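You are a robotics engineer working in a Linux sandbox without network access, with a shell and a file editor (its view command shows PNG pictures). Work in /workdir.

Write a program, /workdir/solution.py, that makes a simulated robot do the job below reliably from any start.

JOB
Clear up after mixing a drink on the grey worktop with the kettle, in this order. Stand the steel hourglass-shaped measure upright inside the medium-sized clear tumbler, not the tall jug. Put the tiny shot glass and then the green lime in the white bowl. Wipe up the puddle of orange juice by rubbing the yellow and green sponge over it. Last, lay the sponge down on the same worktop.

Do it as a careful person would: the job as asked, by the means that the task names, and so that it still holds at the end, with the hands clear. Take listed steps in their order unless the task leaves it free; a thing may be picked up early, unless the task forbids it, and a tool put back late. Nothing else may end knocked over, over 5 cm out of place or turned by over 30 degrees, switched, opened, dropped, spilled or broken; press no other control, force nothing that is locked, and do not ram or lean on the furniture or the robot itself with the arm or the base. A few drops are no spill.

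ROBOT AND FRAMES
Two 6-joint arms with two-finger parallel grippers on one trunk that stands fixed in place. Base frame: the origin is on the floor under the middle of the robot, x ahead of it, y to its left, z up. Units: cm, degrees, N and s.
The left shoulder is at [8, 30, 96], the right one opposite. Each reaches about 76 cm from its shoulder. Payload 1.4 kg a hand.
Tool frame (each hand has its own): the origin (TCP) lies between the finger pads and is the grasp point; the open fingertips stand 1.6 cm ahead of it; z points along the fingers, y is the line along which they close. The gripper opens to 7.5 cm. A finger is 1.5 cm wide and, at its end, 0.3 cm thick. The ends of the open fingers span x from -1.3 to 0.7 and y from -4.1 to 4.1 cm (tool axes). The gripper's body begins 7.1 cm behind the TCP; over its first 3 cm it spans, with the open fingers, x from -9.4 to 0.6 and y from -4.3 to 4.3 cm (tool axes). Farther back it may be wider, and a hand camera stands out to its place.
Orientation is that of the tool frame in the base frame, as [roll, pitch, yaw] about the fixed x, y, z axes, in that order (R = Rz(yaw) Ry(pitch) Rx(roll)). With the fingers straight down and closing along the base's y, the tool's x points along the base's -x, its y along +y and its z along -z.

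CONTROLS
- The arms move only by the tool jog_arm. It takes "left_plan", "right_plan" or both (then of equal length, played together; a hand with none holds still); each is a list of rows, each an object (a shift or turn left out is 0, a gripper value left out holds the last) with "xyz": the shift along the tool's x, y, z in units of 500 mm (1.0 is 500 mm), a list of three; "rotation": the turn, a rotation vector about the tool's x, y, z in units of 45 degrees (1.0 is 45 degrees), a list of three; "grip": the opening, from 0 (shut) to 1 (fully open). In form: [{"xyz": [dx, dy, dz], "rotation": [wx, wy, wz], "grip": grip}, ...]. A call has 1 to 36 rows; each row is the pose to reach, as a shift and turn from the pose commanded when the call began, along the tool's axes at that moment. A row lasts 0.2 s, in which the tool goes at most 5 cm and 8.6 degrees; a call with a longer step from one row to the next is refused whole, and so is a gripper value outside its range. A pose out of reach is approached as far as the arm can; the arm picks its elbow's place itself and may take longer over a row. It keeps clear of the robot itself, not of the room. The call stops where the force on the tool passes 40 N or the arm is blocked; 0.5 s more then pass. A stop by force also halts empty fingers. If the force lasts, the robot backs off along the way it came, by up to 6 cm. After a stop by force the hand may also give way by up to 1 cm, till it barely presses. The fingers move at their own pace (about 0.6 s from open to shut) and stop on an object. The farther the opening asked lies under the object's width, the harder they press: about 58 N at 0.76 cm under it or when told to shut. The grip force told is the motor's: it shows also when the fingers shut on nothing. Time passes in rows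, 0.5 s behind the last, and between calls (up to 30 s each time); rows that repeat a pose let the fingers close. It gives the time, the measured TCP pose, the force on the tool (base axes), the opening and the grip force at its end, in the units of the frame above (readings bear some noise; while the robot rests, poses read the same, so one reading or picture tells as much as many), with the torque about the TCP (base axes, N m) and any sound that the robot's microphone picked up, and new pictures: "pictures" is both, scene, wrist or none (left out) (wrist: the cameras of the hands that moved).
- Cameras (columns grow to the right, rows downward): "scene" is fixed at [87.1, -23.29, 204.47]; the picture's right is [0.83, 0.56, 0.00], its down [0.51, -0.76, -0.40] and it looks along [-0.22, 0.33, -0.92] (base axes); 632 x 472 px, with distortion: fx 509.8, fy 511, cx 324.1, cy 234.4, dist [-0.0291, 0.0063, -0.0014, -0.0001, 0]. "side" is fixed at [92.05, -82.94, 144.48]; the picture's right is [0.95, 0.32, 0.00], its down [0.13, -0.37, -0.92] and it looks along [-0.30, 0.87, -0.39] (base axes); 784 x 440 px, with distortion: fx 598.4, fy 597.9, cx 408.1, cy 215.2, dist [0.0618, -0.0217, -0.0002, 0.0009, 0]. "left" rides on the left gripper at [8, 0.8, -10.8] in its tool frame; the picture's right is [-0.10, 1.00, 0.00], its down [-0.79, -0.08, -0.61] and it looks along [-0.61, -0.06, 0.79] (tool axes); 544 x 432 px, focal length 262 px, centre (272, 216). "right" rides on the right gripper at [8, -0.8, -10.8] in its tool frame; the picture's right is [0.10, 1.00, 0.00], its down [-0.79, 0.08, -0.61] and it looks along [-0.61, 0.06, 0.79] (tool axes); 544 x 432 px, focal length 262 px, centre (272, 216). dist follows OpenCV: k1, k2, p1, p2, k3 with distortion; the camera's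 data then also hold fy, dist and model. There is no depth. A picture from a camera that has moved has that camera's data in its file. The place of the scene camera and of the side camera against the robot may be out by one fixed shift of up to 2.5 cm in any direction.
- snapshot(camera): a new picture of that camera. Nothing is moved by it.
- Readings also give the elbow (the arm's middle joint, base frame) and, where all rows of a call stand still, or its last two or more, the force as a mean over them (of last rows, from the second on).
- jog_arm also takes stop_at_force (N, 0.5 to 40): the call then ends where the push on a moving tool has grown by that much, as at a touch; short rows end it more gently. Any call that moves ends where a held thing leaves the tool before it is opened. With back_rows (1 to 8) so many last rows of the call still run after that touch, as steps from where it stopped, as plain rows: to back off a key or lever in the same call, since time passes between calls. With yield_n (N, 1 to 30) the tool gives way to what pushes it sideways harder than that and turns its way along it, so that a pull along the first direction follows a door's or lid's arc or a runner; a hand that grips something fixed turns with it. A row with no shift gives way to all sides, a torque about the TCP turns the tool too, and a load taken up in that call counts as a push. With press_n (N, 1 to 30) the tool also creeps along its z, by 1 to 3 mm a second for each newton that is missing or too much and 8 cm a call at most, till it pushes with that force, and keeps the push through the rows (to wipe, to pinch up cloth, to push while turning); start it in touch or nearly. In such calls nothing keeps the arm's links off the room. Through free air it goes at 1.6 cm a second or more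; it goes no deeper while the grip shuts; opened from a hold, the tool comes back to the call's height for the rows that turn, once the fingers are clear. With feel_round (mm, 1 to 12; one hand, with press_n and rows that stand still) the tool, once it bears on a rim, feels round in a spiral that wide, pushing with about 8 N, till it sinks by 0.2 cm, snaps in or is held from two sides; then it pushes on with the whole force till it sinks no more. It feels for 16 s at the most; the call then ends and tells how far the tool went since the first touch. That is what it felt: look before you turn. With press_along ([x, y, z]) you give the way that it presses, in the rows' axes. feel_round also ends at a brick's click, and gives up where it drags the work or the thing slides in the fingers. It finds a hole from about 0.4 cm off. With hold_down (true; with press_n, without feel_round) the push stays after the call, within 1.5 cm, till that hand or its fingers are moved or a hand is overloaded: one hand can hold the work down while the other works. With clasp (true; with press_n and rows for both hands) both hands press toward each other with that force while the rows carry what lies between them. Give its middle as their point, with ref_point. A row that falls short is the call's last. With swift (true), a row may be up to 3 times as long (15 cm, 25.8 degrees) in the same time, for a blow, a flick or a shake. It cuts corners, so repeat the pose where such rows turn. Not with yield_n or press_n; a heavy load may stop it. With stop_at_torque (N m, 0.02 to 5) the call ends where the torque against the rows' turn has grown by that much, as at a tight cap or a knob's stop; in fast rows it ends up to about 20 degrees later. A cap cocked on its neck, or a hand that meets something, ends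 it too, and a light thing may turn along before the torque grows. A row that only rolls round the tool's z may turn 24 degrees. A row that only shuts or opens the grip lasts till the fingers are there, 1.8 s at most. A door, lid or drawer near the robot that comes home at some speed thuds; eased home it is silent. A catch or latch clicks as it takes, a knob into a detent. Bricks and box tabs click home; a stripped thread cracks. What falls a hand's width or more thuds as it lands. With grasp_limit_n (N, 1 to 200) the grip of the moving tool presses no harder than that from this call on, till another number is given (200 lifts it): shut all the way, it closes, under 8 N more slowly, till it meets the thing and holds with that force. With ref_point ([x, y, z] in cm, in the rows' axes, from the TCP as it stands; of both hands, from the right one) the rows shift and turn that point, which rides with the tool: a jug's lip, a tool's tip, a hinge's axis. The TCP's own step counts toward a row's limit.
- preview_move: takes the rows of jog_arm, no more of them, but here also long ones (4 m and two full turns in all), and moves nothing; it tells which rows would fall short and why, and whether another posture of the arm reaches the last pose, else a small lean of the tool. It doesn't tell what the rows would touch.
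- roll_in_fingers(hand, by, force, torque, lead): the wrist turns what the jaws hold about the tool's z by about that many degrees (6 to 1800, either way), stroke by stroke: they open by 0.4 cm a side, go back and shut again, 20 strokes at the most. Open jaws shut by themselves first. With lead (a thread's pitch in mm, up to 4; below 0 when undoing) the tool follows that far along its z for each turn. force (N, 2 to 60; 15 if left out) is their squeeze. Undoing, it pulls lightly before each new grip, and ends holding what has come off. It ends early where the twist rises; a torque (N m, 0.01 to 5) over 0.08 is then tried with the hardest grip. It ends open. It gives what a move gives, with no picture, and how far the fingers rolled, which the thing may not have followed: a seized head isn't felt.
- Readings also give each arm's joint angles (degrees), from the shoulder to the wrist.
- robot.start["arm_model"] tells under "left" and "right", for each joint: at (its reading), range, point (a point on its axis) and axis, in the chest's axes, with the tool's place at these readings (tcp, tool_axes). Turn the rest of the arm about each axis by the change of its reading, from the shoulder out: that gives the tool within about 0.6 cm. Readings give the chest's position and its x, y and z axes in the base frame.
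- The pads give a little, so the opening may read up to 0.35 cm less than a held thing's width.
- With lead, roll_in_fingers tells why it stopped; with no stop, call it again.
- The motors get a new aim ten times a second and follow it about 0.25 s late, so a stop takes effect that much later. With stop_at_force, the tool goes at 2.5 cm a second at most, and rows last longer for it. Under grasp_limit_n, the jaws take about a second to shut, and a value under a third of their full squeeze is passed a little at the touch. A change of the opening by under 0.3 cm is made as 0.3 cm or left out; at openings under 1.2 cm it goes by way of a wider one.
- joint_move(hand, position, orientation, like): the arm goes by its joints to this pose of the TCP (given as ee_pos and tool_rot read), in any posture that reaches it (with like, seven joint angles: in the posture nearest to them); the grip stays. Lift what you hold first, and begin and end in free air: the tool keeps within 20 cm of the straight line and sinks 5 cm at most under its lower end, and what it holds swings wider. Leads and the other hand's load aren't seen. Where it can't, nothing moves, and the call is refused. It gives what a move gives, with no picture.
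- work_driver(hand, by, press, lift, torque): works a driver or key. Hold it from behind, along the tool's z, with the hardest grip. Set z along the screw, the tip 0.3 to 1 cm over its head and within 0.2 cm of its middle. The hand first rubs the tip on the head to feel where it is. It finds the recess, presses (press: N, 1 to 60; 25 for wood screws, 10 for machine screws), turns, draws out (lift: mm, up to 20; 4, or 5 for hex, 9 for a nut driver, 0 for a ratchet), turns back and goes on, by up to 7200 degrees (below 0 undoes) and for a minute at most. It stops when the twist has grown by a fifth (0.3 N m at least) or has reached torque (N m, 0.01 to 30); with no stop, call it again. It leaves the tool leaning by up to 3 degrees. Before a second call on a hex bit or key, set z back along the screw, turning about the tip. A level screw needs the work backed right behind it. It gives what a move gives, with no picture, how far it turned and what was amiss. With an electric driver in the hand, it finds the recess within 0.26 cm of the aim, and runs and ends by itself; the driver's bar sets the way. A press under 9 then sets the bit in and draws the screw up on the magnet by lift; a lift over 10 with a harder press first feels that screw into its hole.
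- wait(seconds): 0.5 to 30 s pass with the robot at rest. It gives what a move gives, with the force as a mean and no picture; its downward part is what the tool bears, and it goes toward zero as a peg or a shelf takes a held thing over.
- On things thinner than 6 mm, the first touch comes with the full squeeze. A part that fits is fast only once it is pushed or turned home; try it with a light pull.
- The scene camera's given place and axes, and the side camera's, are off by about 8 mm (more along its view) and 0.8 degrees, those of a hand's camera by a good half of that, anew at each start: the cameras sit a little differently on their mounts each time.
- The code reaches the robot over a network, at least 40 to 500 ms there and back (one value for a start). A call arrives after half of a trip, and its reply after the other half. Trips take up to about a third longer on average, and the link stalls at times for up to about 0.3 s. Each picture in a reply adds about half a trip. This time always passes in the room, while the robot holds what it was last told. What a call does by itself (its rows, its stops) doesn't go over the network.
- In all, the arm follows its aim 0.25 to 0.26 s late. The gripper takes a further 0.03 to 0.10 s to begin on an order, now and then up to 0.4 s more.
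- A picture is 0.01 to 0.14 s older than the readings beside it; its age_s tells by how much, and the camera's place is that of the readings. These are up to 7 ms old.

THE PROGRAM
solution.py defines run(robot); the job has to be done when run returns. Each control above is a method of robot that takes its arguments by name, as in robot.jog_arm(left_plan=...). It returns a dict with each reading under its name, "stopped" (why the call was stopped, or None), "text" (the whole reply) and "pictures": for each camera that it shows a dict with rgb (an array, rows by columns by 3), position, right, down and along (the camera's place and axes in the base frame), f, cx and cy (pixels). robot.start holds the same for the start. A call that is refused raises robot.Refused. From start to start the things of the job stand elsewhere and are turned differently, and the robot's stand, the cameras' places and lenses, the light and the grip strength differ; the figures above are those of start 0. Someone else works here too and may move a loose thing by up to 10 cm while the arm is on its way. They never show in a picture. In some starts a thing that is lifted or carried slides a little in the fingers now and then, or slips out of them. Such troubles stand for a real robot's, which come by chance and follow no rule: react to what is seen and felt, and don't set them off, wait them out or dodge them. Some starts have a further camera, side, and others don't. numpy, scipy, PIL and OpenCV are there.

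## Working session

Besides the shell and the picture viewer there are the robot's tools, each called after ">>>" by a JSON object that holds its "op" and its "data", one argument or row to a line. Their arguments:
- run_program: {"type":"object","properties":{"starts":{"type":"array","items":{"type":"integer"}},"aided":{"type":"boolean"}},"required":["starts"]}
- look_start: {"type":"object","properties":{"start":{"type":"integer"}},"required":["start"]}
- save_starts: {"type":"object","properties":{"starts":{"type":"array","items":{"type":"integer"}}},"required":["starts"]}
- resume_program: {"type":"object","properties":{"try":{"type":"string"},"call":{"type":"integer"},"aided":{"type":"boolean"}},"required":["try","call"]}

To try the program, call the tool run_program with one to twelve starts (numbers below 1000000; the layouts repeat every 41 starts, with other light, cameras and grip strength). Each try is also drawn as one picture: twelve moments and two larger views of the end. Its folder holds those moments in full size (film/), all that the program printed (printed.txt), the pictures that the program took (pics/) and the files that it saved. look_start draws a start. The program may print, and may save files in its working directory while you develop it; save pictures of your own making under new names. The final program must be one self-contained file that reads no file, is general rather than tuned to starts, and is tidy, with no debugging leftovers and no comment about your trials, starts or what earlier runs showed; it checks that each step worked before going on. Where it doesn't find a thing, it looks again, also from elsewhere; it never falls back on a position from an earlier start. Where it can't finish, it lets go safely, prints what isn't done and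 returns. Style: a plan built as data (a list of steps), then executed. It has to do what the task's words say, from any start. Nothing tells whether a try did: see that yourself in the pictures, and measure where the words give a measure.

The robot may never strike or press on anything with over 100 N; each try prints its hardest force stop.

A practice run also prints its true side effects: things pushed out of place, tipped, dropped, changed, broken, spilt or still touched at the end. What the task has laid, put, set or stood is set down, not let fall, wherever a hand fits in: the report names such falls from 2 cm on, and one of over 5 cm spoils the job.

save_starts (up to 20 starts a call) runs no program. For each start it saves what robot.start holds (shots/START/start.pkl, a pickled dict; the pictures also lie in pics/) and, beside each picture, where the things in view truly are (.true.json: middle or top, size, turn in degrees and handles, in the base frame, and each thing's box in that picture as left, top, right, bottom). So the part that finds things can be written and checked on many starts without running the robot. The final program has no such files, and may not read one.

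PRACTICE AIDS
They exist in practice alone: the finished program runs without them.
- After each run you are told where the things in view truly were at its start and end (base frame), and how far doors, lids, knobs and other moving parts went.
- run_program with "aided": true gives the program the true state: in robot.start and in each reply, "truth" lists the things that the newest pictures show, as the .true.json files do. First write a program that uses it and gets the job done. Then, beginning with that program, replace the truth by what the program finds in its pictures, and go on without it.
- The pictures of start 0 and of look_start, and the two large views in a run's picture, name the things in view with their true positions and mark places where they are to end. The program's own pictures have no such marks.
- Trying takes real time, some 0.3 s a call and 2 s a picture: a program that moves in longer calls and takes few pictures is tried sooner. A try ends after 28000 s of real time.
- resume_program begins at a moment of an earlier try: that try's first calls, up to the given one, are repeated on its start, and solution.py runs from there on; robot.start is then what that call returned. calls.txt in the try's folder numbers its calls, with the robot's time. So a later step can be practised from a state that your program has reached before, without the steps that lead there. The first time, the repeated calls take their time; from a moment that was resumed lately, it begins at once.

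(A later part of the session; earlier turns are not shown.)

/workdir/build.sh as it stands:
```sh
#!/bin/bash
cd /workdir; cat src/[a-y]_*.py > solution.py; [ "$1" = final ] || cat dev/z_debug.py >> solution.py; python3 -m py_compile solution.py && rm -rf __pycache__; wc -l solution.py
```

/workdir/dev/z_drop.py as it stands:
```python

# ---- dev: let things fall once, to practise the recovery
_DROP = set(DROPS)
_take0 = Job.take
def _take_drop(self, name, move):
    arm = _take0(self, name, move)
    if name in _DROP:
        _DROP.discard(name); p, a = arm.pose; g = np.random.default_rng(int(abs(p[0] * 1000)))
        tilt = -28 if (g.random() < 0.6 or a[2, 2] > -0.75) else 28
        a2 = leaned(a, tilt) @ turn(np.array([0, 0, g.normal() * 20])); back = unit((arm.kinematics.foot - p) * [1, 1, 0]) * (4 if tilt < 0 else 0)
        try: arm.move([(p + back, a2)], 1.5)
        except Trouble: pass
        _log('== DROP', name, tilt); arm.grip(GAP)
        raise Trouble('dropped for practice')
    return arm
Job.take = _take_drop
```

View /workdir/v/m.png

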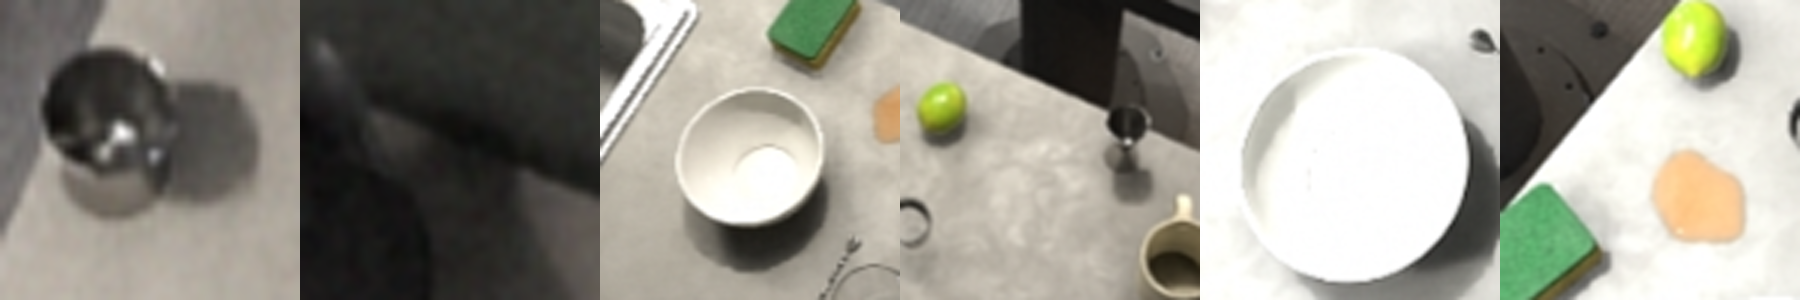

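```bash
cd /workdir; ./build.sh; echo 'DROPS=["shot glass"]' >> solution.py; cat dev/z_drop.py >> solution.py; python3 -m py_compile solution.py; rm -rf __pycache__; tail -5 solution.py; cat dev/z_debug.py | head -80
```

```text
1982 solution.py
        except Trouble: pass
        _log('== DROP', name, tilt); arm.grip(GAP)
        raise Trouble('dropped for practice')
    return arm
Job.take = _take_drop


# ---- development harness
import os, pickle, time, traceback
_LOG = []; _LAST = {}; _N = [0]; _REC = []
def _log(*a): _LOG.append(' '.join(str(x) for x in a))
def _draw(W, v):
    im = np.ascontiguousarray(v.reply['pictures'][v.camera]['rgb'][..., ::-1]).copy()
    for n in list(W.things) + ['fingers']:
        if n in ('kettle', 'mug'): continue
        inh = n == 'fingers' or n in W.holders
        if inh and (v.camera == 'scene' or W.holders.get(n, v.camera) != v.camera): continue
        lens = W.lens(v, in_hand=inh)
        E = finger_outline(v.reply[v.camera + '_finger_gap']) if n == 'fingers' else W.thing(n).outline(lens.place)
        P = np.vstack([e[1] for e in E])
        for p in lens.project(P[lens.depth(P) > 2])[::(2 if v.camera == 'scene' else 1)]:
            cv2.circle(im, tuple(int(x) for x in np.round(p * 8)), 5, (0, 0, 255), -1, cv2.LINE_AA, 3)
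    return im
def _f(x): return '[' + ' '.join(f'{v:.1f}' for v in np.ravel(x)) + ']'
_follow, _find, _arm_follow, _run = Eyes.follow, Eyes.find, Arm.follow, run
def _shot(self, view, what):
    _N[0] += 1; os.makedirs('ov', exist_ok=True)
    cv2.imwrite(f'ov/{_N[0]:03d}_{view.camera}.jpg', _draw(self.world, view))
    W = self.world
    extra = '' if view.camera == 'scene' else ' J' + _f(W.state[W.slots[view.camera, 'joints']][3:]) + (' P' + _f(W.state[W.slots[view.camera, 'play']]) if abs(W.state[W.slots[view.camera, 'play']]).max() > .45 else '')
    if W.load(view.camera): extra += ' held ' + _f(W.load(view.camera).foot) + _f(W.load(view.camera).axes[:, 2] * 57.3)
    for n in W.things:
        if n in W.holders or n in ('kettle', 'mug'): _LAST.pop(n, None); continue
        f = W.thing(n).foot
        if n not in _LAST or np.linalg.norm(f - _LAST[n]) > 0.5:
            if n in _LAST or 'FIND' not in what: extra += f' {n[:3]}>' + _f(f)
            _LAST[n] = f
    _log(f'  #{_N[0]} {view.camera}', what, extra)
def _follow2(self, view, *a, **k):
    s = _follow(self, view, *a, **k); _shot(self, view, ' '.join(f'{n[:3]}{v * 100:.0f}' for n, v in s.items())); return s
def _find2(self, view, names, *a, **k):
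    s = _find(self, view, names, *a, **k)
    if names: _shot(self, view, f'FIND {list(names)} -> ' + ' '.join(n[:3] + _f(self.world.thing(n).foot) for n in s))
    return s
def _arm_follow2(self, poses, *a, **k):
    s = _arm_follow(self, poses, *a, **k); p, R = self.pose; r = self.job.reply
    _log(f"{len(_REC):3d} t{r['time']:.0f} {self.hand[0]} to", _f(poses[-1][0]), f'L{np.degrees(np.arccos(-R[2, 2])):.0f} err', _f((p - poses[-1][0]) * 10), 'mm', _f(turn_of(R @ poses[-1][1].T)), 'F', _f(r[self.hand + '_force']), 'gap', self.gap, s or '')
    return s
Eyes.follow, Eyes.find, Arm.follow = _follow2, _find2, _arm_follow2
def _wrap(name):
    f = getattr(Job, name)
    def g(self, *a, **k):
        _log('==', name, *[x if isinstance(x, str) else '' for x in a]); return f(self, *a, **k)
    setattr(Job, name, g)
for _n in ('take', 'set_down', 'wipe', 'survey', 'stopover', 'raise_up', 'recover', 'make_way', 'tour', 'give_up'):
    if hasattr(Job, _n): _wrap(_n)
_tinit = Trouble.__init__
def _tinit2(self, *a): _log('!! TROUBLE', *a); _tinit(self, *a)
Trouble.__init__ = _tinit2
_ftop = Eyes.find_toppled
def _ftop2(self, name, views, earlier):
    _ftop(self, name, views, earlier); T = name in self.world.things and self.world.thing(name)
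    _shot(self, views[0], f'TOPPLED {name} ' + (_f(T.middle) + f' yaw {bearing(T.axes[:, 2]):.0f}' if T else 'none'))
Eyes.find_toppled = _ftop2
_juice = Eyes.juice
def _juice2(self, view, cells, *a, **k):
    seen, wet = _juice(self, view, cells, *a, **k); _shot(self, view, f'JUICE seen {seen.mean():.2f} wet {wet.sum()}'); return seen, wet
Eyes.juice = _juice2
class _Spy:
    def __init__(s, robot): s.robot, s.start, s.Refused = robot, robot.start, robot.Refused
    def __getattr__(s, n):
        def call(**k):
            r = getattr(s.robot, n)(**k); _REC.append((n, k, r))
            plan = k.get('left_plan') or k.get('right_plan') or [{}]
            if 'xyz' not in plan[0]: _log(f'{len(_REC):3d} grip', k.get('grasp_limit_n', ''), plan[0], 'gaps', r['left_finger_gap'], r['right_finger_gap'], r['left_grasp_force'], r['right_grasp_force'], r['stopped'] or '')
            for line in r.get('text', '').split('\n'):
                if 'sound' in line.lower() or 'heard' in line.lower(): _log('   SOUND', line[:150])
            return r
        return call
def run(robot):
    cv2.setNumThreads(1)
    try: _run(_Spy(robot))
    except Exception: _log(traceback.format_exc()); print('CRASH', traceback.format_exc()[-300:])
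    finally:
        _log('cpu', time.process_time())
```

>>> {"op": "run_program", "data": {
  "starts": [128,49,53,14,27,30]
}}

```text
start 128: the program ran to its end; ended at 569 s after 246 calls; force stops 0; side effects: none; picture: runs/024_start128/film.png
truly, at the start (base frame, cm): spirit measure middle [60.6, 31.1, 95.4], turned 121.0 degrees; tumbler top [77.9, 17.8, 92.5], turned -117.0 degrees; shot glass middle [65.8, 7.7, 94.0], turned 73.0 degrees; cereal bowl middle [69.0, -5.0, 94.4], turned 0.0 degrees; lime middle [64.0, 19.0, 93.4]; sponge middle [48.8, -17.9, 92.6]; left wet bar worktop top [75.8, 18.1, 91.0], turned -90.0 degrees; mug middle [58.0, 43.0, 95.7], turned -160.0 degrees
truly, at the end (base frame, cm): spirit measure middle [77.4, 18.5, 96.9], turned 86.0 degrees; tumbler top [77.9, 17.8, 92.5], turned -117.0 degrees; shot glass middle [70.9, -4.8, 94.9], turned 141.0 degrees; cereal bowl middle [68.9, -5.0, 94.4], turned -1.0 degrees; lime middle [66.2, -5.8, 94.7]; sponge middle [54.1, -11.4, 92.6]; left wet bar worktop top [75.8, 18.1, 91.0], turned -90.0 degrees; mug middle [58.0, 43.0, 95.7], turned -160.0 degrees
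truly, parts that move: kettle switch turns from 0 (shut) to 14 (open) degrees: 0 at the start, 0 to 0 on the way, 0 at the end; kettle lid turns from 0 (shut) to 82 (open) degrees: -0 at the start, -0 to -0 on the way, -0 at the end; top wet bar drawer slides from 0 (shut) to 475 (open) mm: 0 at the start, 0 to 0 on the way, 0 at the end; second wet bar drawer slides from 0 (shut) to 475 (open) mm: 0 at the start, 0 to 0 on the way, 0 at the end
put the shot glass in the bowl: dropped for practice
put the shot glass in the bowl: the right arm was stopped: stopped in row 9 (right hand): the held thing left the tool; the commanded pose is now the measured one

start 49: the program ran to its end; ended at 277 s after 114 calls; force stops 0; side effects: shot is still touched; sponge was laid on the spill, not wiped over it; picture: runs/024_start49/film.png
truly, at the start (base frame, cm): spirit measure middle [42.4, 13.2, 95.4], turned -166.0 degrees; tumbler top [70.5, 0.2, 92.5], turned 152.0 degrees; shot glass middle [59.2, 7.7, 94.0], turned -55.0 degrees; cereal bowl middle [64.7, -20.0, 94.4], turned 95.0 degrees; lime middle [42.3, -4.2, 93.4]; sponge middle [50.2, -20.3, 92.6]; left wet bar worktop top [70.8, 3.1, 91.0], turned -90.0 degrees; mug middle [53.0, 28.0, 95.7], turned -160.0 degrees; kettle switch middle [66.3, 20.3, 94.8], turned to 0.0 degrees (shut 0.0, open 14.0); top wet bar drawer middle [64.5, 8.8, 78.7], slid to 0.0 (shut 0.0, open 47.5)
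truly, at the end (base frame, cm): spirit measure middle [70.6, 0.2, 96.9], turned 168.0 degrees; tumbler top [70.5, 0.2, 92.5], turned 152.0 degrees; shot glass middle [52.4, 3.5, 102.0], turned -72.0 degrees; cereal bowl middle [64.7, -20.0, 94.4], turned 95.0 degrees; lime middle [42.3, -4.2, 93.4]; sponge middle [50.2, -20.3, 92.6]; left wet bar worktop top [70.8, 3.1, 91.0], turned -90.0 degrees; whisky tumbler middle [70.5, 0.2, 95.4], turned 152.0 degrees; kettle switch middle [66.3, 20.3, 94.8], turned to 0.0 degrees (shut 0.0, open 14.0); mug middle [53.0, 28.0, 95.7], turned -160.0 degrees; top wet bar drawer middle [64.5, 8.8, 78.7], slid to 0.0 (shut 0.0, open 47.5); kettle middle [76.0, 22.7, 102.4], turned -90.0 degrees; kettle lid middle [76.1, 25.5, 112.5], turned to -0.0 degrees (shut 0.0, open 82.0); kettle base middle [76.0, 25.8, 92.1], turned -90.0 degrees; bar spoon middle [80.0, -8.0, 91.4], turned 0.0 degrees; water jug middle [92.4, -15.0, 101.5], turned 0.0 degrees
truly, parts that move: kettle switch turns from 0 (shut) to 14 (open) degrees: 0 at the start, 0 to 0 on the way, 0 at the end; top wet bar drawer slides from 0 (shut) to 475 (open) mm: 0 at the start, 0 to 0 on the way, 0 at the end; kettle lid turns from 0 (shut) to 82 (open) degrees: -0 at the start, -0 to -0 on the way, -0 at the end; second wet bar drawer slides from 0 (shut) to 475 (open) mm: 0 at the start, 0 to 0 on the way, 0 at the end
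stand the measure in the tumbler: the measure is not to be seen
put the shot glass in the bowl: dropped for practice
put the shot glass in the bowl: the shot glass cannot be brought to the worktop
put the shot glass in the bowl: the shot glass cannot be brought to the worktop
put the shot glass in the bowl: the shot glass cannot be brought to the worktop
put the shot glass in the bowl: the shot glass cannot be brought to the worktop
put the shot glass in the bowl: the shot glass cannot be brought to the worktop
put the shot glass in the bowl: the shot glass cannot be brought to the worktop
put the shot glass in the bowl: the shot glass cannot be brought to the worktop
put the shot glass in the bowl: the shot glass cannot be brought to the worktop
put the shot glass in the bowl: the shot glass cannot be brought to the worktop
The left hand stays where it is: the shot glass cannot be brought to the worktop
Not done: put the shot glass in the bowl
Not done: put the lime in the bowl
Not done: wipe up the puddle
Not done: lay the sponge on the worktop

start 53: the program ran to its end; ended at 383 s after 190 calls; force stops 2, the hardest at 40 N; side effects: sponge is still touched; sponge was laid on the spill, not wiped over it; picture: runs/024_start53/film.png
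truly, at the start (base frame, cm): spirit measure middle [46.4, 18.1, 95.4], turned -50.0 degrees; tumbler top [55.7, 19.3, 92.5], turned -94.0 degrees; shot glass middle [62.0, 2.4, 94.0], turned -82.0 degrees; cereal bowl middle [57.9, -14.5, 94.4], turned 79.0 degrees; lime middle [41.3, 8.2, 93.4]; sponge middle [42.7, -22.4, 93.2]; left wet bar worktop top [65.8, 8.1, 91.0], turned -90.0 degrees; mug middle [48.0, 33.0, 95.7], turned -160.0 degrees; whisky tumbler middle [55.7, 19.3, 95.4], turned -94.0 degrees; kettle switch middle [61.3, 25.3, 94.8], turned to 0.0 degrees (shut 0.0, open 14.0); top wet bar drawer middle [59.5, 13.8, 78.7], slid to 0.0 (shut 0.0, open 47.5); kettle base middle [71.0, 30.8, 92.1], turned -90.0 degrees; kettle middle [71.0, 27.7, 102.4], turned -90.0 degrees; second wet bar drawer middle [59.5, 13.8, 64.1], slid to 0.0 (shut 0.0, open 47.5)
truly, at the end (base frame, cm): spirit measure middle [56.1, 19.0, 96.9], turned -37.0 degrees; tumbler top [55.7, 19.3, 92.5], turned -94.0 degrees; shot glass middle [57.6, -14.9, 94.0], turned -82.0 degrees; cereal bowl middle [58.2, -16.1, 94.4], turned 83.0 degrees; lime middle [59.0, -19.1, 94.9]; sponge middle [33.1, -23.9, 107.7]; left wet bar worktop top [65.8, 8.1, 91.0], turned -90.0 degrees; mug middle [48.0, 33.0, 95.7], turned -160.0 degrees; whisky tumbler middle [55.7, 19.3, 95.4], turned -94.0 degrees; kettle switch middle [61.3, 25.3, 94.8], turned to 0.0 degrees (shut 0.0, open 14.0); kettle lid middle [71.1, 30.5, 112.5], turned to -0.0 degrees (shut 0.0, open 82.0)
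truly, parts that move: kettle switch turns from 0 (shut) to 14 (open) degrees: 0 at the start, 0 to 0 on the way, 0 at the end; top wet bar drawer slides from 0 (shut) to 475 (open) mm: 0 at the start, 0 to 0 on the way, 0 at the end; second wet bar drawer slides from 0 (shut) to 475 (open) mm: 0 at the start, 0 to 0 on the way, 0 at the end; kettle lid turns from 0 (shut) to 82 (open) degrees: -0 at the start, -0 to -0 on the way, -0 at the end
put the shot glass in the bowl: dropped for practice
put the shot glass in the bowl: the shot glass is not where it was
put the shot glass in the bowl: the shot glass is not where it was
wipe up the puddle: the sponge cannot be brought to the worktop
wipe up the puddle: the sponge cannot be brought to the worktop
wipe up the puddle: the sponge cannot be brought to the worktop
wipe up the puddle: the sponge cannot be brought to the worktop
wipe up the puddle: the sponge cannot be brought to the worktop
wipe up the puddle: the sponge cannot be brought to the worktop
wipe up the puddle: the sponge cannot be brought to the worktop
wipe up the puddle: the sponge cannot be brought to the worktop
wipe up the puddle: the sponge cannot be brought to the worktop
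wipe up the puddle: the sponge cannot be brought to the worktop
The right hand stays where it is: the sponge cannot be brought to the worktop
Not done: wipe up the puddle
Not done: lay the sponge on the worktop

start 14: the program ran to its end; ended at 406 s after 171 calls; force stops 0; side effects: none; picture: runs/024_start14/film.png
truly, at the start (base frame, cm): spirit measure middle [42.9, 28.4, 95.4], turned -26.0 degrees; tumbler top [57.3, 26.1, 92.5], turned -178.0 degrees; shot glass middle [55.8, 14.6, 94.0], turned -2.0 degrees; cereal bowl middle [57.6, -4.0, 94.4], turned 0.0 degrees; lime middle [38.9, 15.5, 93.4]; sponge middle [43.1, -8.3, 92.6]; left wet bar worktop top [65.8, 18.1, 91.0], turned -90.0 degrees; mug middle [48.0, 43.0, 95.7], turned -160.0 degrees; whisky tumbler middle [57.3, 26.1, 95.4], turned -178.0 degrees; kettle switch middle [61.3, 35.3, 94.8], turned to 0.0 degrees (shut 0.0, open 14.0); top wet bar drawer middle [59.5, 23.8, 78.7], slid to 0.0 (shut 0.0, open 47.5); second wet bar drawer middle [59.5, 23.8, 64.1], slid to 0.0 (shut 0.0, open 47.5); kettle base middle [71.0, 40.8, 92.1], turned -90.0 degrees; kettle middle [71.0, 37.7, 102.4], turned -90.0 degrees
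truly, at the end (base frame, cm): spirit measure middle [57.2, 25.9, 96.9], turned -22.0 degrees; tumbler top [57.3, 26.1, 92.5], turned -178.0 degrees; shot glass middle [56.5, -3.0, 94.8], turned -164.0 degrees; cereal bowl middle [57.9, -4.2, 94.4], turned 0.0 degrees; lime middle [59.9, -5.9, 94.5]; sponge middle [44.0, -11.3, 92.6]; left wet bar worktop top [65.8, 18.1, 91.0], turned -90.0 degrees; mug middle [48.0, 43.0, 95.7], turned -160.0 degrees; whisky tumbler middle [57.3, 26.1, 95.4], turned -178.0 degrees; kettle switch middle [61.3, 35.3, 94.8], turned to 0.0 degrees (shut 0.0, open 14.0)
truly, parts that move: kettle switch turns from 0 (shut) to 14 (open) degrees: 0 at the start, 0 to 0 on the way, 0 at the end; top wet bar drawer slides from 0 (shut) to 475 (open) mm: 0 at the start, 0 to 0 on the way, 0 at the end; second wet bar drawer slides from 0 (shut) to 475 (open) mm: 0 at the start, 0 to 0 on the way, 0 at the end; kettle lid turns from 0 (shut) to 82 (open) degrees: -0 at the start, -0 to -0 on the way, -0 at the end
put the shot glass in the bowl: dropped for practice

start 27: the program ran to its end; ended at 398 s after 182 calls; force stops 0; side effects: none; picture: runs/024_start27/film.png
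truly, at the start (base frame, cm): spirit measure middle [55.5, 21.8, 95.4], turned 29.0 degrees; tumbler top [61.5, 8.5, 92.5], turned 96.0 degrees; shot glass middle [51.8, 3.6, 94.0], turned 58.0 degrees; cereal bowl middle [58.7, -13.8, 94.4], turned -92.0 degrees; lime middle [40.9, 6.8, 93.4]; sponge middle [39.5, -17.4, 92.6]; left wet bar worktop top [65.8, 8.1, 91.0], turned -90.0 degrees; mug middle [48.0, 33.0, 95.7], turned -160.0 degrees; kettle switch middle [61.3, 25.3, 94.8], turned to 0.0 degrees (shut 0.0, open 14.0); top wet bar drawer middle [59.5, 13.8, 78.7], slid to 0.0 (shut 0.0, open 47.5); whisky tumbler middle [61.5, 8.5, 95.4], turned 96.0 degrees; second wet bar drawer middle [59.5, 13.8, 64.1], slid to 0.0 (shut 0.0, open 47.5); kettle base middle [71.0, 30.8, 92.1], turned -90.0 degrees; kettle middle [71.0, 27.7, 102.4], turned -90.0 degrees
truly, at the end (base frame, cm): spirit measure middle [62.0, 8.5, 96.9], turned 21.0 degrees; tumbler top [61.6, 8.5, 92.5], turned 96.0 degrees; shot glass middle [56.6, -14.0, 94.9], turned 55.0 degrees; cereal bowl middle [58.7, -13.8, 94.4], turned -92.0 degrees; lime middle [61.4, -13.6, 94.7]; sponge middle [43.5, -21.0, 92.6]; left wet bar worktop top [65.8, 8.1, 91.0], turned -90.0 degrees; mug middle [48.0, 33.0, 95.7], turned -160.0 degrees; kettle switch middle [61.3, 25.3, 94.8], turned to 0.0 degrees (shut 0.0, open 14.0); kettle lid middle [71.1, 30.5, 112.5], turned to -0.0 degrees (shut 0.0, open 82.0); whisky tumbler middle [61.6, 8.5, 95.4], turned 96.0 degrees
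truly, parts that move: kettle switch turns from 0 (shut) to 14 (open) degrees: 0 at the start, 0 to 0 on the way, 0 at the end; top wet bar drawer slides from 0 (shut) to 475 (open) mm: 0 at the start, 0 to 0 on the way, 0 at the end; second wet bar drawer slides from 0 (shut) to 475 (open) mm: 0 at the start, 0 to 0 on the way, 0 at the end; kettle lid turns from 0 (shut) to 82 (open) degrees: -0 at the start, -0 to -0 on the way, -0 at the end
put the shot glass in the bowl: dropped for practice

start 30: the program ran to its end; ended at 364 s after 165 calls; force stops 0; side effects: none; picture: runs/024_start30/film.png
truly, at the start (base frame, cm): spirit measure middle [49.3, 14.8, 95.4], turned 5.0 degrees; tumbler top [69.3, 5.1, 92.5], turned -15.0 degrees; shot glass middle [56.0, 2.6, 94.0], turned 169.0 degrees; cereal bowl middle [65.1, -15.7, 94.4], turned 122.0 degrees; lime middle [43.5, 3.5, 93.4]; sponge middle [43.9, -16.8, 92.6]; left wet bar worktop top [70.8, 8.1, 91.0], turned -90.0 degrees; mug middle [53.0, 33.0, 95.7], turned -160.0 degrees; kettle switch middle [66.3, 25.3, 94.8], turned to 0.0 degrees (shut 0.0, open 14.0); top wet bar drawer middle [64.5, 13.8, 78.7], slid to 0.0 (shut 0.0, open 47.5)
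truly, at the end (base frame, cm): spirit measure middle [69.4, 4.7, 96.9], turned 15.0 degrees; tumbler top [69.3, 5.1, 92.5], turned -15.0 degrees; shot glass middle [63.1, -15.9, 94.9], turned 133.0 degrees; cereal bowl middle [65.1, -15.7, 94.4], turned 122.0 degrees; lime middle [67.7, -15.2, 94.5]; sponge middle [49.5, -21.3, 92.6]; left wet bar worktop top [70.8, 8.1, 91.0], turned -90.0 degrees; mug middle [53.0, 33.0, 95.7], turned -160.0 degrees; kettle switch middle [66.3, 25.3, 94.8], turned to 0.0 degrees (shut 0.0, open 14.0)
truly, parts that move: kettle switch turns from 0 (shut) to 14 (open) degrees: 0 at the start, 0 to 0 on the way, 0 at the end; top wet bar drawer slides from 0 (shut) to 475 (open) mm: 0 at the start, 0 to 0 on the way, 0 at the end; kettle lid turns from 0 (shut) to 82 (open) degrees: -0 at the start, -0 to -0 on the way, -0 at the end; second wet bar drawer slides from 0 (shut) to 475 (open) mm: 0 at the start, 0 to 0 on the way, 0 at the end
put the shot glass in the bowl: the shot glass is not where it was
put the shot glass in the bowl: dropped for practice
```

```bash
cd /workdir; awk '/DROP/{f=1} f' runs/024_start49/log.txt | cut -c1-190 | head -70
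```

```text
== DROP shot glass -28
 73 grip  {'grip': 1.0} gaps 7.5 7.49 0.0 0.1 
!! TROUBLE dropped for practice
== recover 
 74 grip  {} gaps 7.5 7.49 0.0 0.2 
 75 t182 r to [47.5 -0.6 99.5] L25 err [-0.3 -1.2 -0.6] mm [-0.6 0.5 -0.2] F [5.7 4.0 2.7] gap 7.5 
 76 t185 r to [47.5 -0.7 107.0] L37 err [-0.4 -1.3 -1.9] mm [-0.4 0.3 -0.1] F [8.8 6.2 5.6] gap 7.5 
== survey
 77 t189 r to [28.3 -29.9 110.5] L47 err [-0.7 -0.5 4.1] mm [-0.4 -0.5 0.2] F [0.3 0.1 2.6] gap 7.5 
  #28 scene pud73 wor84 lim76 spo74 bow82 mea87 tum88  wor>[41.9 40.6 91.0]
  #29 scene FIND ['shot glass'] ->  
== tour left
 79 t193 l to [31.1 17.1 108.9] L25 err [1.1 -1.4 -0.2] mm [-0.1 0.3 0.0] F [-1.3 1.5 -3.2] gap 7.5 
  #30 left pud75 lim71 bow82 mea-0 tum45  J[4.0 -0.2 -1.3 -0.3 -0.3 -0.0]
  #31 left FIND ['shot glass'] ->   J[4.0 -0.2 -1.3 -0.3 -0.3 -0.0]
 81 t196 l to [37.3 6.9 110.1] L33 err [0.6 0.9 0.3] mm [-0.3 -0.1 0.1] F [-3.1 3.2 -3.3] gap 7.5 
  #32 left pud73 lim70 spo66 bow82 mea8 tum49  J[4.1 -0.2 -1.3 -0.3 -0.2 0.0]
  #33 left FIND ['shot glass'] ->   J[4.1 -0.2 -1.3 -0.3 -0.2 0.0]
 83 t202 l to [27.7 29.9 110.1] L43 err [-2.1 -0.4 -1.4] mm [0.1 -0.0 -0.2] F [1.2 -0.7 2.5] gap 7.5 
== tour right
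 84 t204 r to [30.6 -15.2 109.2] L28 err [-0.4 1.6 -0.4] mm [0.4 0.7 -0.1] F [-1.6 -2.1 -2.8] gap 7.5 
  #34 right pud73 lim73 spo67 bow72 mea-1 tum53  J[1.8 0.3 2.2 0.3 0.0 -0.2]
  #35 right FIND ['shot glass'] ->   J[1.8 0.3 2.2 0.3 0.0 -0.2]
 86 t208 r to [35.6 -4.6 110.7] L36 err [0.2 -0.7 0.8] mm [-0.3 0.1 0.1] F [-2.0 -3.8 -3.4] gap 7.5 
  #36 right pud70 wor77 lim70 spo67 bow78 mea-7 tum50  J[1.8 0.3 2.2 0.2 0.0 -0.2]
  #37 right FIND ['shot glass'] ->   J[1.8 0.3 2.2 0.2 0.0 -0.2]
 88 t214 r to [27.7 -30.0 110.7] L47 err [-1.0 -0.4 -0.6] mm [0.1 -0.4 -0.1] F [1.6 0.3 3.6] gap 7.5 
  #38 scene TOPPLED shot glass [53.3 2.7 93.1] yaw 19  sho>[50.5 1.7 92.8]
== raise_up shot glass
== take shot glass 
 89 t237 l to [54.6 5.3 101.3] L36 err [4.2 -0.6 0.4] mm [-0.1 -1.0 0.1] F [-5.1 1.8 -1.4] gap 6.8 
  #39 scene pud73 lim76 spo74 bow82 wor85 mea87 tum88 sho30 
  #40 left bow83 wor75 mea13 tum56 sho45  J[4.1 -0.2 -1.4 -0.2 -0.1 0.1]
 92 t241 l to [54.9 4.4 98.0] L31 err [-1.1 1.2 -0.4] mm [0.2 0.5 0.2] F [-5.3 3.3 -1.3] gap 6.8 
  #41 left bow85 mea-9 tum73 sho59  J[4.2 -0.2 -1.3 -0.2 -0.1 0.1]
 94 t243 l to [55.2 4.0 94.7] L29 err [-1.7 0.4 2.7] mm [-0.1 0.0 0.1] F [-6.2 2.3 -0.9] gap 6.8 
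 95 t244 l to [55.2 4.0 94.7] L29 err [-0.5 0.0 -1.9] mm [-0.0 0.4 0.1] F [-4.9 2.2 -1.1] gap 6.8 
 96 grip 35 {'grip': 0.0} gaps 4.59 7.5 34.1 0.0 
 97 t249 l to [54.5 4.9 101.2] L34 err [-1.5 2.6 -15.0] mm [1.1 2.0 -0.3] F [2.6 -1.1 -1.7] gap 4.59 
  #42 left sho57 bow83 wor70 tum69  J[4.2 -0.2 -1.2 -0.2 -0.1 0.1] held [5.8 0.0 0.5][-56.4 -0.3 10.2]
== set_down  
!! TROUBLE the shot glass cannot be brought to the worktop
== recover 
 99 grip  {} gaps 4.58 7.5 34.3 0.1 
100 t255 l to [54.3 5.0 100.1] L34 err [1.7 0.1 6.0] mm [-0.3 -0.8 0.0] F [-8.6 1.4 -3.8] gap 4.58 
== make_way  
!! TROUBLE the shot glass cannot be brought to the worktop
== recover 
101 grip  {} gaps 4.58 7.5 33.9 0.0 
102 t258 l to [54.5 5.0 101.2] L35 err [-0.1 -0.0 1.2] mm [-0.1 -0.4 0.0] F [-6.7 2.6 -3.6] gap 4.58 
== make_way  
!! TROUBLE the shot glass cannot be brought to the worktop
== recover 
103 grip  {} gaps 4.58 7.5 34.3 0.1 
104 t261 l to [54.5 5.0 101.8] L35 err [0.3 0.3 1.1] mm [0.0 -0.2 0.1] F [-7.2 2.4 -4.3] gap 4.58 
== make_way  
!! TROUBLE the shot glass cannot be brought to the worktop
== recover 
105 grip  {} gaps 4.58 7.5 34.6 0.0 
106 t264 l to [54.5 5.0 102.4] L36 err [-0.2 0.2 -9.6] mm [0.6 1.4 0.1] F [2.1 -0.8 -1.5] gap 4.58 
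== make_way  
!! TROUBLE the shot glass cannot be brought to the worktop
== recover 
107 grip  {} gaps 4.58 7.5 34.1 0.1 
108 t268 l to [54.5 5.0 102.0] L37 err [0.5 -0.0 5.2] mm [-0.3 -0.8 -0.0] F [-4.6 1.9 -3.1] gap 4.58 
== make_way  
!! TROUBLE the shot glass cannot be brought to the worktop
== recover 
109 grip  {} gaps 4.58 7.5 34.1 0.0 
110 t271 l to [54.5 5.0 103.0] L37 err [-0.4 0.1 2.2] mm [-0.1 -0.4 0.0] F [-6.5 2.0 -4.5] gap 4.58 
```

```bash
cd /workdir; awk '/DROP/{f=1} f' runs/024_start53/log.txt | grep -v "^ *[0-9]* t.*gap [0-9.]* $" | cut -c1-190 | head -130
```

```text
== DROP shot glass -28
 57 grip  {'grip': 1.0} gaps 4.99 6.79 0.1 0.1 stopped in row 1 (right hand): the force on the tool passed its limit at 40 N (the readings are from after the stop); the commanded pose is now
!! TROUBLE dropped for practice
== recover 
 58 grip  {} gaps 4.99 6.51 0.1 0.0 
== survey
  #22 scene pud73 wor77 lim75 spo74 bow59 mea58 tum82  bow>[58.1 -15.3 91.0]
  #23 scene FIND ['shot glass'] -> sho[53.4 -2.1 91.0] 
== tour left
  #24 left pud72 wor74 lim71 spo62 bow86 mea10 tum60 sho-2  J[1.9 0.5 -3.0 -0.5 0.4 0.0]
  #25 left pud67 wor78 lim68 spo67 bow82 mea7 tum79 sho-19  J[2.0 0.4 -3.0 -0.5 0.4 0.0]
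== tour right
  #26 right pud72 lim70 spo73 bow76 mea-32 tum83 sho-13  J[10.7 -1.6 -1.6 -0.4 -0.1 0.2]
  #27 right pud60 lim71 bow78 mea-16 tum54 sho45  J[10.8 -1.6 -1.7 -0.3 -0.1 0.2] sho>[51.4 -3.6 91.0]
== take shot glass 
  #28 scene pud73 lim75 spo73 bow64 wor77 mea56 tum83 sho-18 
  #29 right pud62 lim63 bow73 wor63 mea-4 tum53 sho-6  J[10.7 -1.6 -1.7 -0.4 -0.2 0.3]
  #30 scene pud74 lim75 spo74 bow68 wor77 mea57 tum81 sho-10 
  #31 right pud60 lim66 spo68 bow80 wor73 mea-13 tum61 sho9  J[10.7 -1.6 -1.8 -0.4 -0.2 0.3]
!! TROUBLE the shot glass is not where it was
== recover 
 79 grip  {} gaps 7.47 6.79 0.2 0.1 
== survey
  #32 scene pud72 wor77 lim75 spo74 bow64 mea58 tum81 sho47  sho>[53.4 -2.2 91.0]
== take shot glass 
  #33 scene lim75 spo73 bow65 wor77 mea56 tum83 sho3 
  #34 right bow76 wor69 mea10 tum58 sho-11  J[10.7 -1.7 -1.8 -0.4 -0.2 0.3]
  #35 scene pud75 lim75 spo74 bow67 wor77 mea56 tum82 sho23 
  #36 right pud55 lim65 bow77 wor72 mea-9 tum56 sho-15  J[10.7 -1.6 -1.8 -0.4 -0.2 0.3]
!! TROUBLE the shot glass is not where it was
== recover 
 90 grip  {} gaps 7.47 6.79 0.1 0.1 
== survey
  #37 scene pud72 wor77 lim75 spo74 bow63 mea58 tum82 sho47 
== take shot glass 
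  #38 scene lim75 spo73 bow64 wor77 mea56 tum82 sho6 
  #39 right bow78 wor73 mea10 tum53 sho-6  J[10.7 -1.6 -1.8 -0.4 -0.2 0.4]
  #40 scene pud75 lim75 spo74 bow66 wor77 mea56 tum82 sho22 
  #41 right pud54 lim65 bow79 wor71 mea-9 tum61 sho-12  J[10.7 -1.6 -1.8 -0.4 -0.2 0.4]
  #42 right pud58 bow84 mea3 tum67 sho-11  J[10.6 -1.7 -1.8 -0.5 -0.3 0.4] P[-0.1 -0.2 0.0 -0.2 0.5 -0.3]
109 grip 35 {'grip': 0.0} gaps 7.47 4.28 0.0 30.7 
  #43 right sho32 lim54 bow81 wor74 mea10 tum59  J[10.6 -1.7 -1.9 -0.5 -0.3 0.4] held [2.8 -0.0 3.9][-40.1 0.2 -41.0]
== set_down  
  #44 scene pud73 lim75 spo75 bow55 wor77 mea58 tum82 
  #45 right sho9 bow72 wor71  J[10.7 -1.8 -1.9 -0.5 -0.3 0.4] held [2.8 -0.0 3.9][-40.1 0.2 -41.0]
  #46 right sho15 bow73  J[10.7 -1.8 -1.9 -0.5 -0.3 0.4] held [2.8 -0.0 3.9][-40.1 0.2 -41.0]
126 grip  {'grip': 0.72} gaps 7.47 5.36 0.0 0.1 
== survey
  #47 scene pud67 wor77 lim75 spo74 bow58 mea58 tum82 sho54  mea>[56.1 19.1 92.5] sho>[58.9 -14.8 91.9]
== take lime 
  #48 scene pud67 lim72 spo74 bow56 wor77 mea57 tum79 sho57 
  #49 right pud57 lim62 bow68 wor71 tum91 sho-44  J[10.8 -1.7 -2.0 -0.3 -0.5 0.3]
  #50 right pud56 lim55 bow77 wor45 sho8  J[10.8 -1.7 -2.0 -0.3 -0.6 0.2] P[-0.0 -0.1 -0.2 0.1 -0.2 0.6]
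140 grip 25 {'grip': 0.0} gaps 7.47 4.12 0.1 21.3 
  #51 right lim67 pud51 bow68 mea-44 tum75 sho-28  J[10.7 -1.7 -1.9 -0.4 -0.5 0.1] held [0.2 0.1 2.1][-35.1 -2.1 -45.3]
== set_down  
  #52 scene pud68 spo74 bow59 wor76 mea58 tum82 sho26 
  #53 right lim64 pud45 bow72 wor69 mea13 tum58  J[10.7 -1.9 -2.0 -0.4 -0.5 0.2] held [0.1 0.1 2.1][-35.2 -2.1 -45.1]
  #54 right lim64 pud44 bow72 wor72 mea20 tum49  J[10.7 -1.9 -2.0 -0.5 -0.5 0.2] held [0.1 0.0 2.2][-35.4 -2.1 -45.0]
156 grip  {'grip': 0.74} gaps 7.47 5.55 0.0 0.2 
== survey
  #55 scene pud73 wor76 lim69 spo74 bow21 mea58 tum82 sho63  sho>[60.3 -15.9 91.9] lim>[58.7 -18.2 94.1]
  #56 scene FIND ['bowl'] ->  
== take sponge 
  #57 scene pud74 lim71 spo73 bow26 wor76 mea58 tum81 sho63 
  #58 right pud73 spo66 bow42 mea8 tum60  J[10.6 -2.0 -2.2 -0.6 -0.5 0.3] P[0.1 0.0 0.1 0.1 -0.5 0.1]
  #59 right pud73 spo63 bow63 mea-27 tum81  J[10.6 -2.0 -2.2 -0.5 -0.6 0.3] wor>[36.6 45.9 91.0]
170 grip 12 {'grip': 0.0} gaps 7.47 2.67 0.0 7.9 
  #60 right lim38 bow82 mea-27 sho-22  J[10.7 -2.0 -2.2 -0.4 -0.5 0.4] held [0.3 -0.1 1.8][-30.8 2.3 -48.3]
!! TROUBLE the sponge cannot be brought to the worktop
== recover 
173 grip  {} gaps 7.47 2.67 0.1 7.0 
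== make_way  
!! TROUBLE the sponge cannot be brought to the worktop
== recover 
175 grip  {} gaps 7.47 2.67 0.0 7.3 
== make_way  
!! TROUBLE the sponge cannot be brought to the worktop
== recover 
177 grip  {} gaps 7.47 2.67 0.0 7.4 
== make_way  
!! TROUBLE the sponge cannot be brought to the worktop
== recover 
179 grip  {} gaps 7.47 2.67 0.0 6.8 
== make_way  
!! TROUBLE the sponge cannot be brought to the worktop
== recover 
181 grip  {} gaps 7.47 2.67 0.0 7.4 
== make_way  
!! TROUBLE the sponge cannot be brought to the worktop
== recover 
183 grip  {} gaps 7.47 2.67 0.1 7.7 
== make_way  
!! TROUBLE the sponge cannot be brought to the worktop
== recover 
185 grip  {} gaps 7.47 2.67 0.1 7.7 
== make_way  
!! TROUBLE the sponge cannot be brought to the worktop
== recover 
187 grip  {} gaps 7.47 2.67 0.2 7.5 
== make_way  
!! TROUBLE the sponge cannot be brought to the worktop
== recover 
189 grip  {} gaps 7.47 2.67 0.0 7.4 
== make_way  
!! TROUBLE the sponge cannot be brought to the worktop
== give_up
== set_down  
!! TROUBLE the sponge cannot be brought to the worktop
cpu 58.483484406
```

```bash
cd /workdir; grep -v "^ *[0-9]* t.*gap [0-9.]* $" runs/024_start53/log.txt | cut -c1-190 | head -45; grep -n "J\[" runs/023_start53/log.txt | cut -c1-150 | tail -5; sed -n '/== take sponge/,$p' runs/024_start53/log.txt | head -24 | cut -c1-170
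```

```text
  #1 scene wor77  wor>[35.9 46.9 91.0]
  #2 scene FIND ['puddle', 'lime', 'sponge', 'bowl', 'kettle', 'mug', 'tumbler', 'shot glass', 'measure'] -> pud[45.2 -5.1 91.0] lim[40.6 8.7 91.0] spo[42.8 -22.3 91.0] bow[57.4 -13.7 91.0] 
== tour left
  #3 left pud75 wor79 lim71 spo62 bow83 mea65 tum53 sho-14  J[1.6 1.1 -2.4 -0.2 0.1 -0.2] wor>[36.3 46.1 91.0] pud>[46.0 -5.2 91.0] lim>[41.4 8.4 91.0] spo>[43.6 -22.2 91.0] bow>[58.0 -13.8 
  #4 left pud70 wor81 lim68 spo67 bow82 mea61 tum76 sho49  J[1.8 0.7 -2.9 -0.2 0.1 -0.2]
== tour right
  #5 right pud74 wor56 lim70 spo72 bow48 mea34 tum50 sho57  J[10.5 -1.5 -1.8 -0.1 -0.1 0.2]
  #6 right pud68 wor74 lim70 bow72 mea43 tum71 sho61  J[10.5 -1.9 -2.3 -0.1 -0.1 0.2]
== survey
  #7 scene pud74 wor77 lim75 spo74 bow64 mea61 tum73 sho74 
== take measure 
  #8 scene pud74 lim75 spo74 bow63 wor77 mea91 tum72 sho75 
  #9 left pud72 lim65 bow80 wor79 mea72 tum73 sho43  J[1.8 0.5 -3.0 -0.2 0.4 -0.1]
  #10 left pud72 lim64 bow70 wor73 mea65 tum78 sho54  J[1.8 0.5 -3.0 -0.3 0.4 -0.1]
 25 grip 35 {'grip': 0.0} gaps 4.09 7.5 30.2 0.1 
  #11 left mea58 pud71 lim64 bow78 tum75 sho50  J[1.8 0.4 -3.0 -0.2 0.4 -0.1] held [4.9 -0.0 5.9][-36.0 -0.1 -44.6] wor>[36.8 46.3 91.0]
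== set_down  
  #12 scene pud74 lim75 spo74 bow54 wor76 tum73 sho74 
  #13 left mea50 wor76 tum92 sho55  J[1.8 0.4 -3.0 -0.2 0.4 -0.1] held [4.9 -0.0 5.9][-35.7 -0.1 -44.8]
  #14 left mea50 wor74 tum91 sho50  J[1.9 0.4 -3.0 -0.3 0.4 -0.1] held [5.0 -0.0 5.8][-36.2 -0.1 -44.4]
 37 grip  {'grip': 0.6666666666666666} gaps 4.99 7.5 0.2 0.0 
== survey
  #15 scene pud74 wor77 lim75 spo74 bow55 mea55 tum82 sho75  spo>[43.0 -22.3 91.0] mea>[56.1 19.7 92.5]
== take shot glass 
  #16 scene lim75 spo73 bow46 wor77 mea54 tum83 sho50 
  #17 right wor63 mea46 tum35 sho-5  J[11.3 -1.5 -1.6 -0.2 0.1 0.2] pud>[45.4 -5.3 91.0] bow>[57.4 -14.0 91.0] sho>[61.6 2.8 91.0]
  #18 scene pud74 lim75 spo73 bow60 wor77 mea55 tum82 sho71 
  #19 right bow81 wor73 mea13 tum61 sho45  J[11.0 -1.5 -1.9 -0.3 -0.1 0.1]
  #20 right wor52 mea55 tum56 sho28  J[11.2 -1.4 -1.8 -0.3 -0.0 0.1]
 53 grip 35 {'grip': 0.0} gaps 4.99 4.46 0.0 30.7 
  #21 right sho57 bow85 mea37 tum-4  J[10.8 -1.6 -1.7 -0.3 -0.1 0.1] P[-0.1 -0.3 -0.1 0.6 -0.2 -0.0] held [3.3 -0.0 2.7][-45.6 0.3 -34.6]
 56 t133 r to [55.7 -1.0 99.7] L32 err [-11.4 -8.6 -25.6] mm [3.8 -5.1 -0.0] F [0.1 0.5 -4.0] gap 4.43 stopped in row 14 (right hand): the force on the tool passed its limit at 40 N (the rea
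!! TROUBLE the right arm was stopped: stopped in row 14 (right hand): the force on the tool passed its limit at 40 N (the readings are from after the stop); the commanded pose is now the mea
== DROP shot glass -28
 57 grip  {'grip': 1.0} gaps 4.99 6.79 0.1 0.1 stopped in row 1 (right hand): the force on the tool passed its limit at 40 N (the readings are from after the stop); the commanded pose is now
!! TROUBLE dropped for practice
== recover 
 58 grip  {} gaps 4.99 6.51 0.1 0.0 
== survey
  #22 scene pud73 wor77 lim75 spo74 bow59 mea58 tum82  bow>[58.1 -15.3 91.0]
  #23 scene FIND ['shot glass'] -> sho[53.4 -2.1 91.0] 
== tour left
  #24 left pud72 wor74 lim71 spo62 bow86 mea10 tum60 sho-2  J[1.9 0.5 -3.0 -0.5 0.4 0.0]
  #25 left pud67 wor78 lim68 spo67 bow82 mea7 tum79 sho-19  J[2.0 0.4 -3.0 -0.5 0.4 0.0]
== tour right
118:  #36 right bow84 wor73 mea34 tum17 sho-19  J[10.9 -2.3 -2.3 -0.2 0.0 0.3] held [1.3 -0.0 1.9][-32.7 0.1 -47.0]
121:  #38 right pud72 lim15 bow82 tum89 sho25  J[10.9 -2.3 -2.3 -0.2 -0.0 0.3] held [1.3 -0.0 1.9][-32.7 0.1 -47.0]
123:  #39 right pud67 lim14 bow85 tum83 sho29  J[10.9 -2.4 -2.4 -0.2 -0.0 0.3] held [1.3 -0.0 1.9][-32.7 0.1 -47.0]
136:  #43 right bow84 mea15 tum46 sho34  J[10.9 -2.4 -2.3 -0.2 0.0 0.3] held [1.3 -0.0 1.9][-32.7 0.1 -47.0] bow>[57.4 -13.8 91.0]
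138:  #44 right bow84 mea9 tum47 sho37  J[10.9 -2.4 -2.4 -0.2 0.1 0.4] held [1.3 -0.0 1.9][-32.7 0.1 -47.0]
== take sponge 
160 t331 r to [42.1 -24.2 99.9] L33 err [-8.0 -11.4 2.2] mm [-1.0 2.5 -1.0] F [-3.9 0.8 -2.3] gap 7.47 
  #57 scene pud74 lim71 spo73 bow26 wor76 mea58 tum81 sho63 
  #58 right pud73 spo66 bow42 mea8 tum60  J[10.6 -2.0 -2.2 -0.6 -0.5 0.3] P[0.1 0.0 0.1 0.1 -0.5 0.1]
163 t335 r to [42.6 -23.2 96.7] L33 err [-15.4 -8.7 0.2] mm [-0.8 3.4 -0.5] F [-0.5 -0.7 1.9] gap 7.47 
164 t336 r to [42.6 -23.2 96.7] L33 err [-16.6 -4.4 -3.9] mm [-0.7 4.2 -0.4] F [-2.2 -0.6 -0.7] gap 7.47 
165 t337 r to [42.6 -23.2 96.7] L33 err [-17.4 -2.3 -4.9] mm [-0.7 4.5 -0.4] F [-3.9 -1.3 -0.5] gap 7.47 
  #59 right pud73 spo63 bow63 mea-27 tum81  J[10.6 -2.0 -2.2 -0.5 -0.6 0.3] wor>[36.6 45.9 91.0]
167 t340 r to [42.9 -22.6 93.4] L34 err [-5.4 -5.6 4.8] mm [-0.6 0.3 -0.2] F [-0.2 -1.4 3.9] gap 7.47 
168 t341 r to [42.9 -22.6 93.4] L34 err [-5.1 -4.7 2.8] mm [-0.7 0.2 -0.1] F [0.1 -2.0 4.7] gap 7.47 
169 t342 r to [42.9 -22.6 93.4] L33 err [-12.7 -2.2 -6.9] mm [-1.2 3.1 -0.2] F [1.3 -2.3 4.6] gap 7.47 
170 grip 12 {'grip': 0.0} gaps 7.47 2.67 0.0 7.9 
171 t349 r to [40.9 -24.3 99.1] L31 err [-12.0 3.6 -4.7] mm [-0.5 5.3 -0.2] F [1.1 0.2 -2.0] gap 2.67 
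  #60 right lim38 bow82 mea-27 sho-22  J[10.7 -2.0 -2.2 -0.4 -0.5 0.4] held [0.3 -0.1 1.8][-30.8 2.3 -48.3]
!! TROUBLE the sponge cannot be brought to the worktop
== recover 
173 grip  {} gaps 7.47 2.67 0.1 7.0 
174 t354 r to [39.6 -23.7 99.3] L29 err [-13.0 -0.1 -0.3] mm [-0.6 3.7 -0.2] F [-4.1 -0.8 -2.0] gap 2.67 
== make_way  
!! TROUBLE the sponge cannot be brought to the worktop
== recover 
175 grip  {} gaps 7.47 2.67 0.0 7.3 
176 t358 r to [38.3 -23.7 99.8] L28 err [-12.1 -2.3 1.5] mm [-0.8 3.7 -0.4] F [-4.3 0.9 -2.5] gap 2.67 
== make_way  
```

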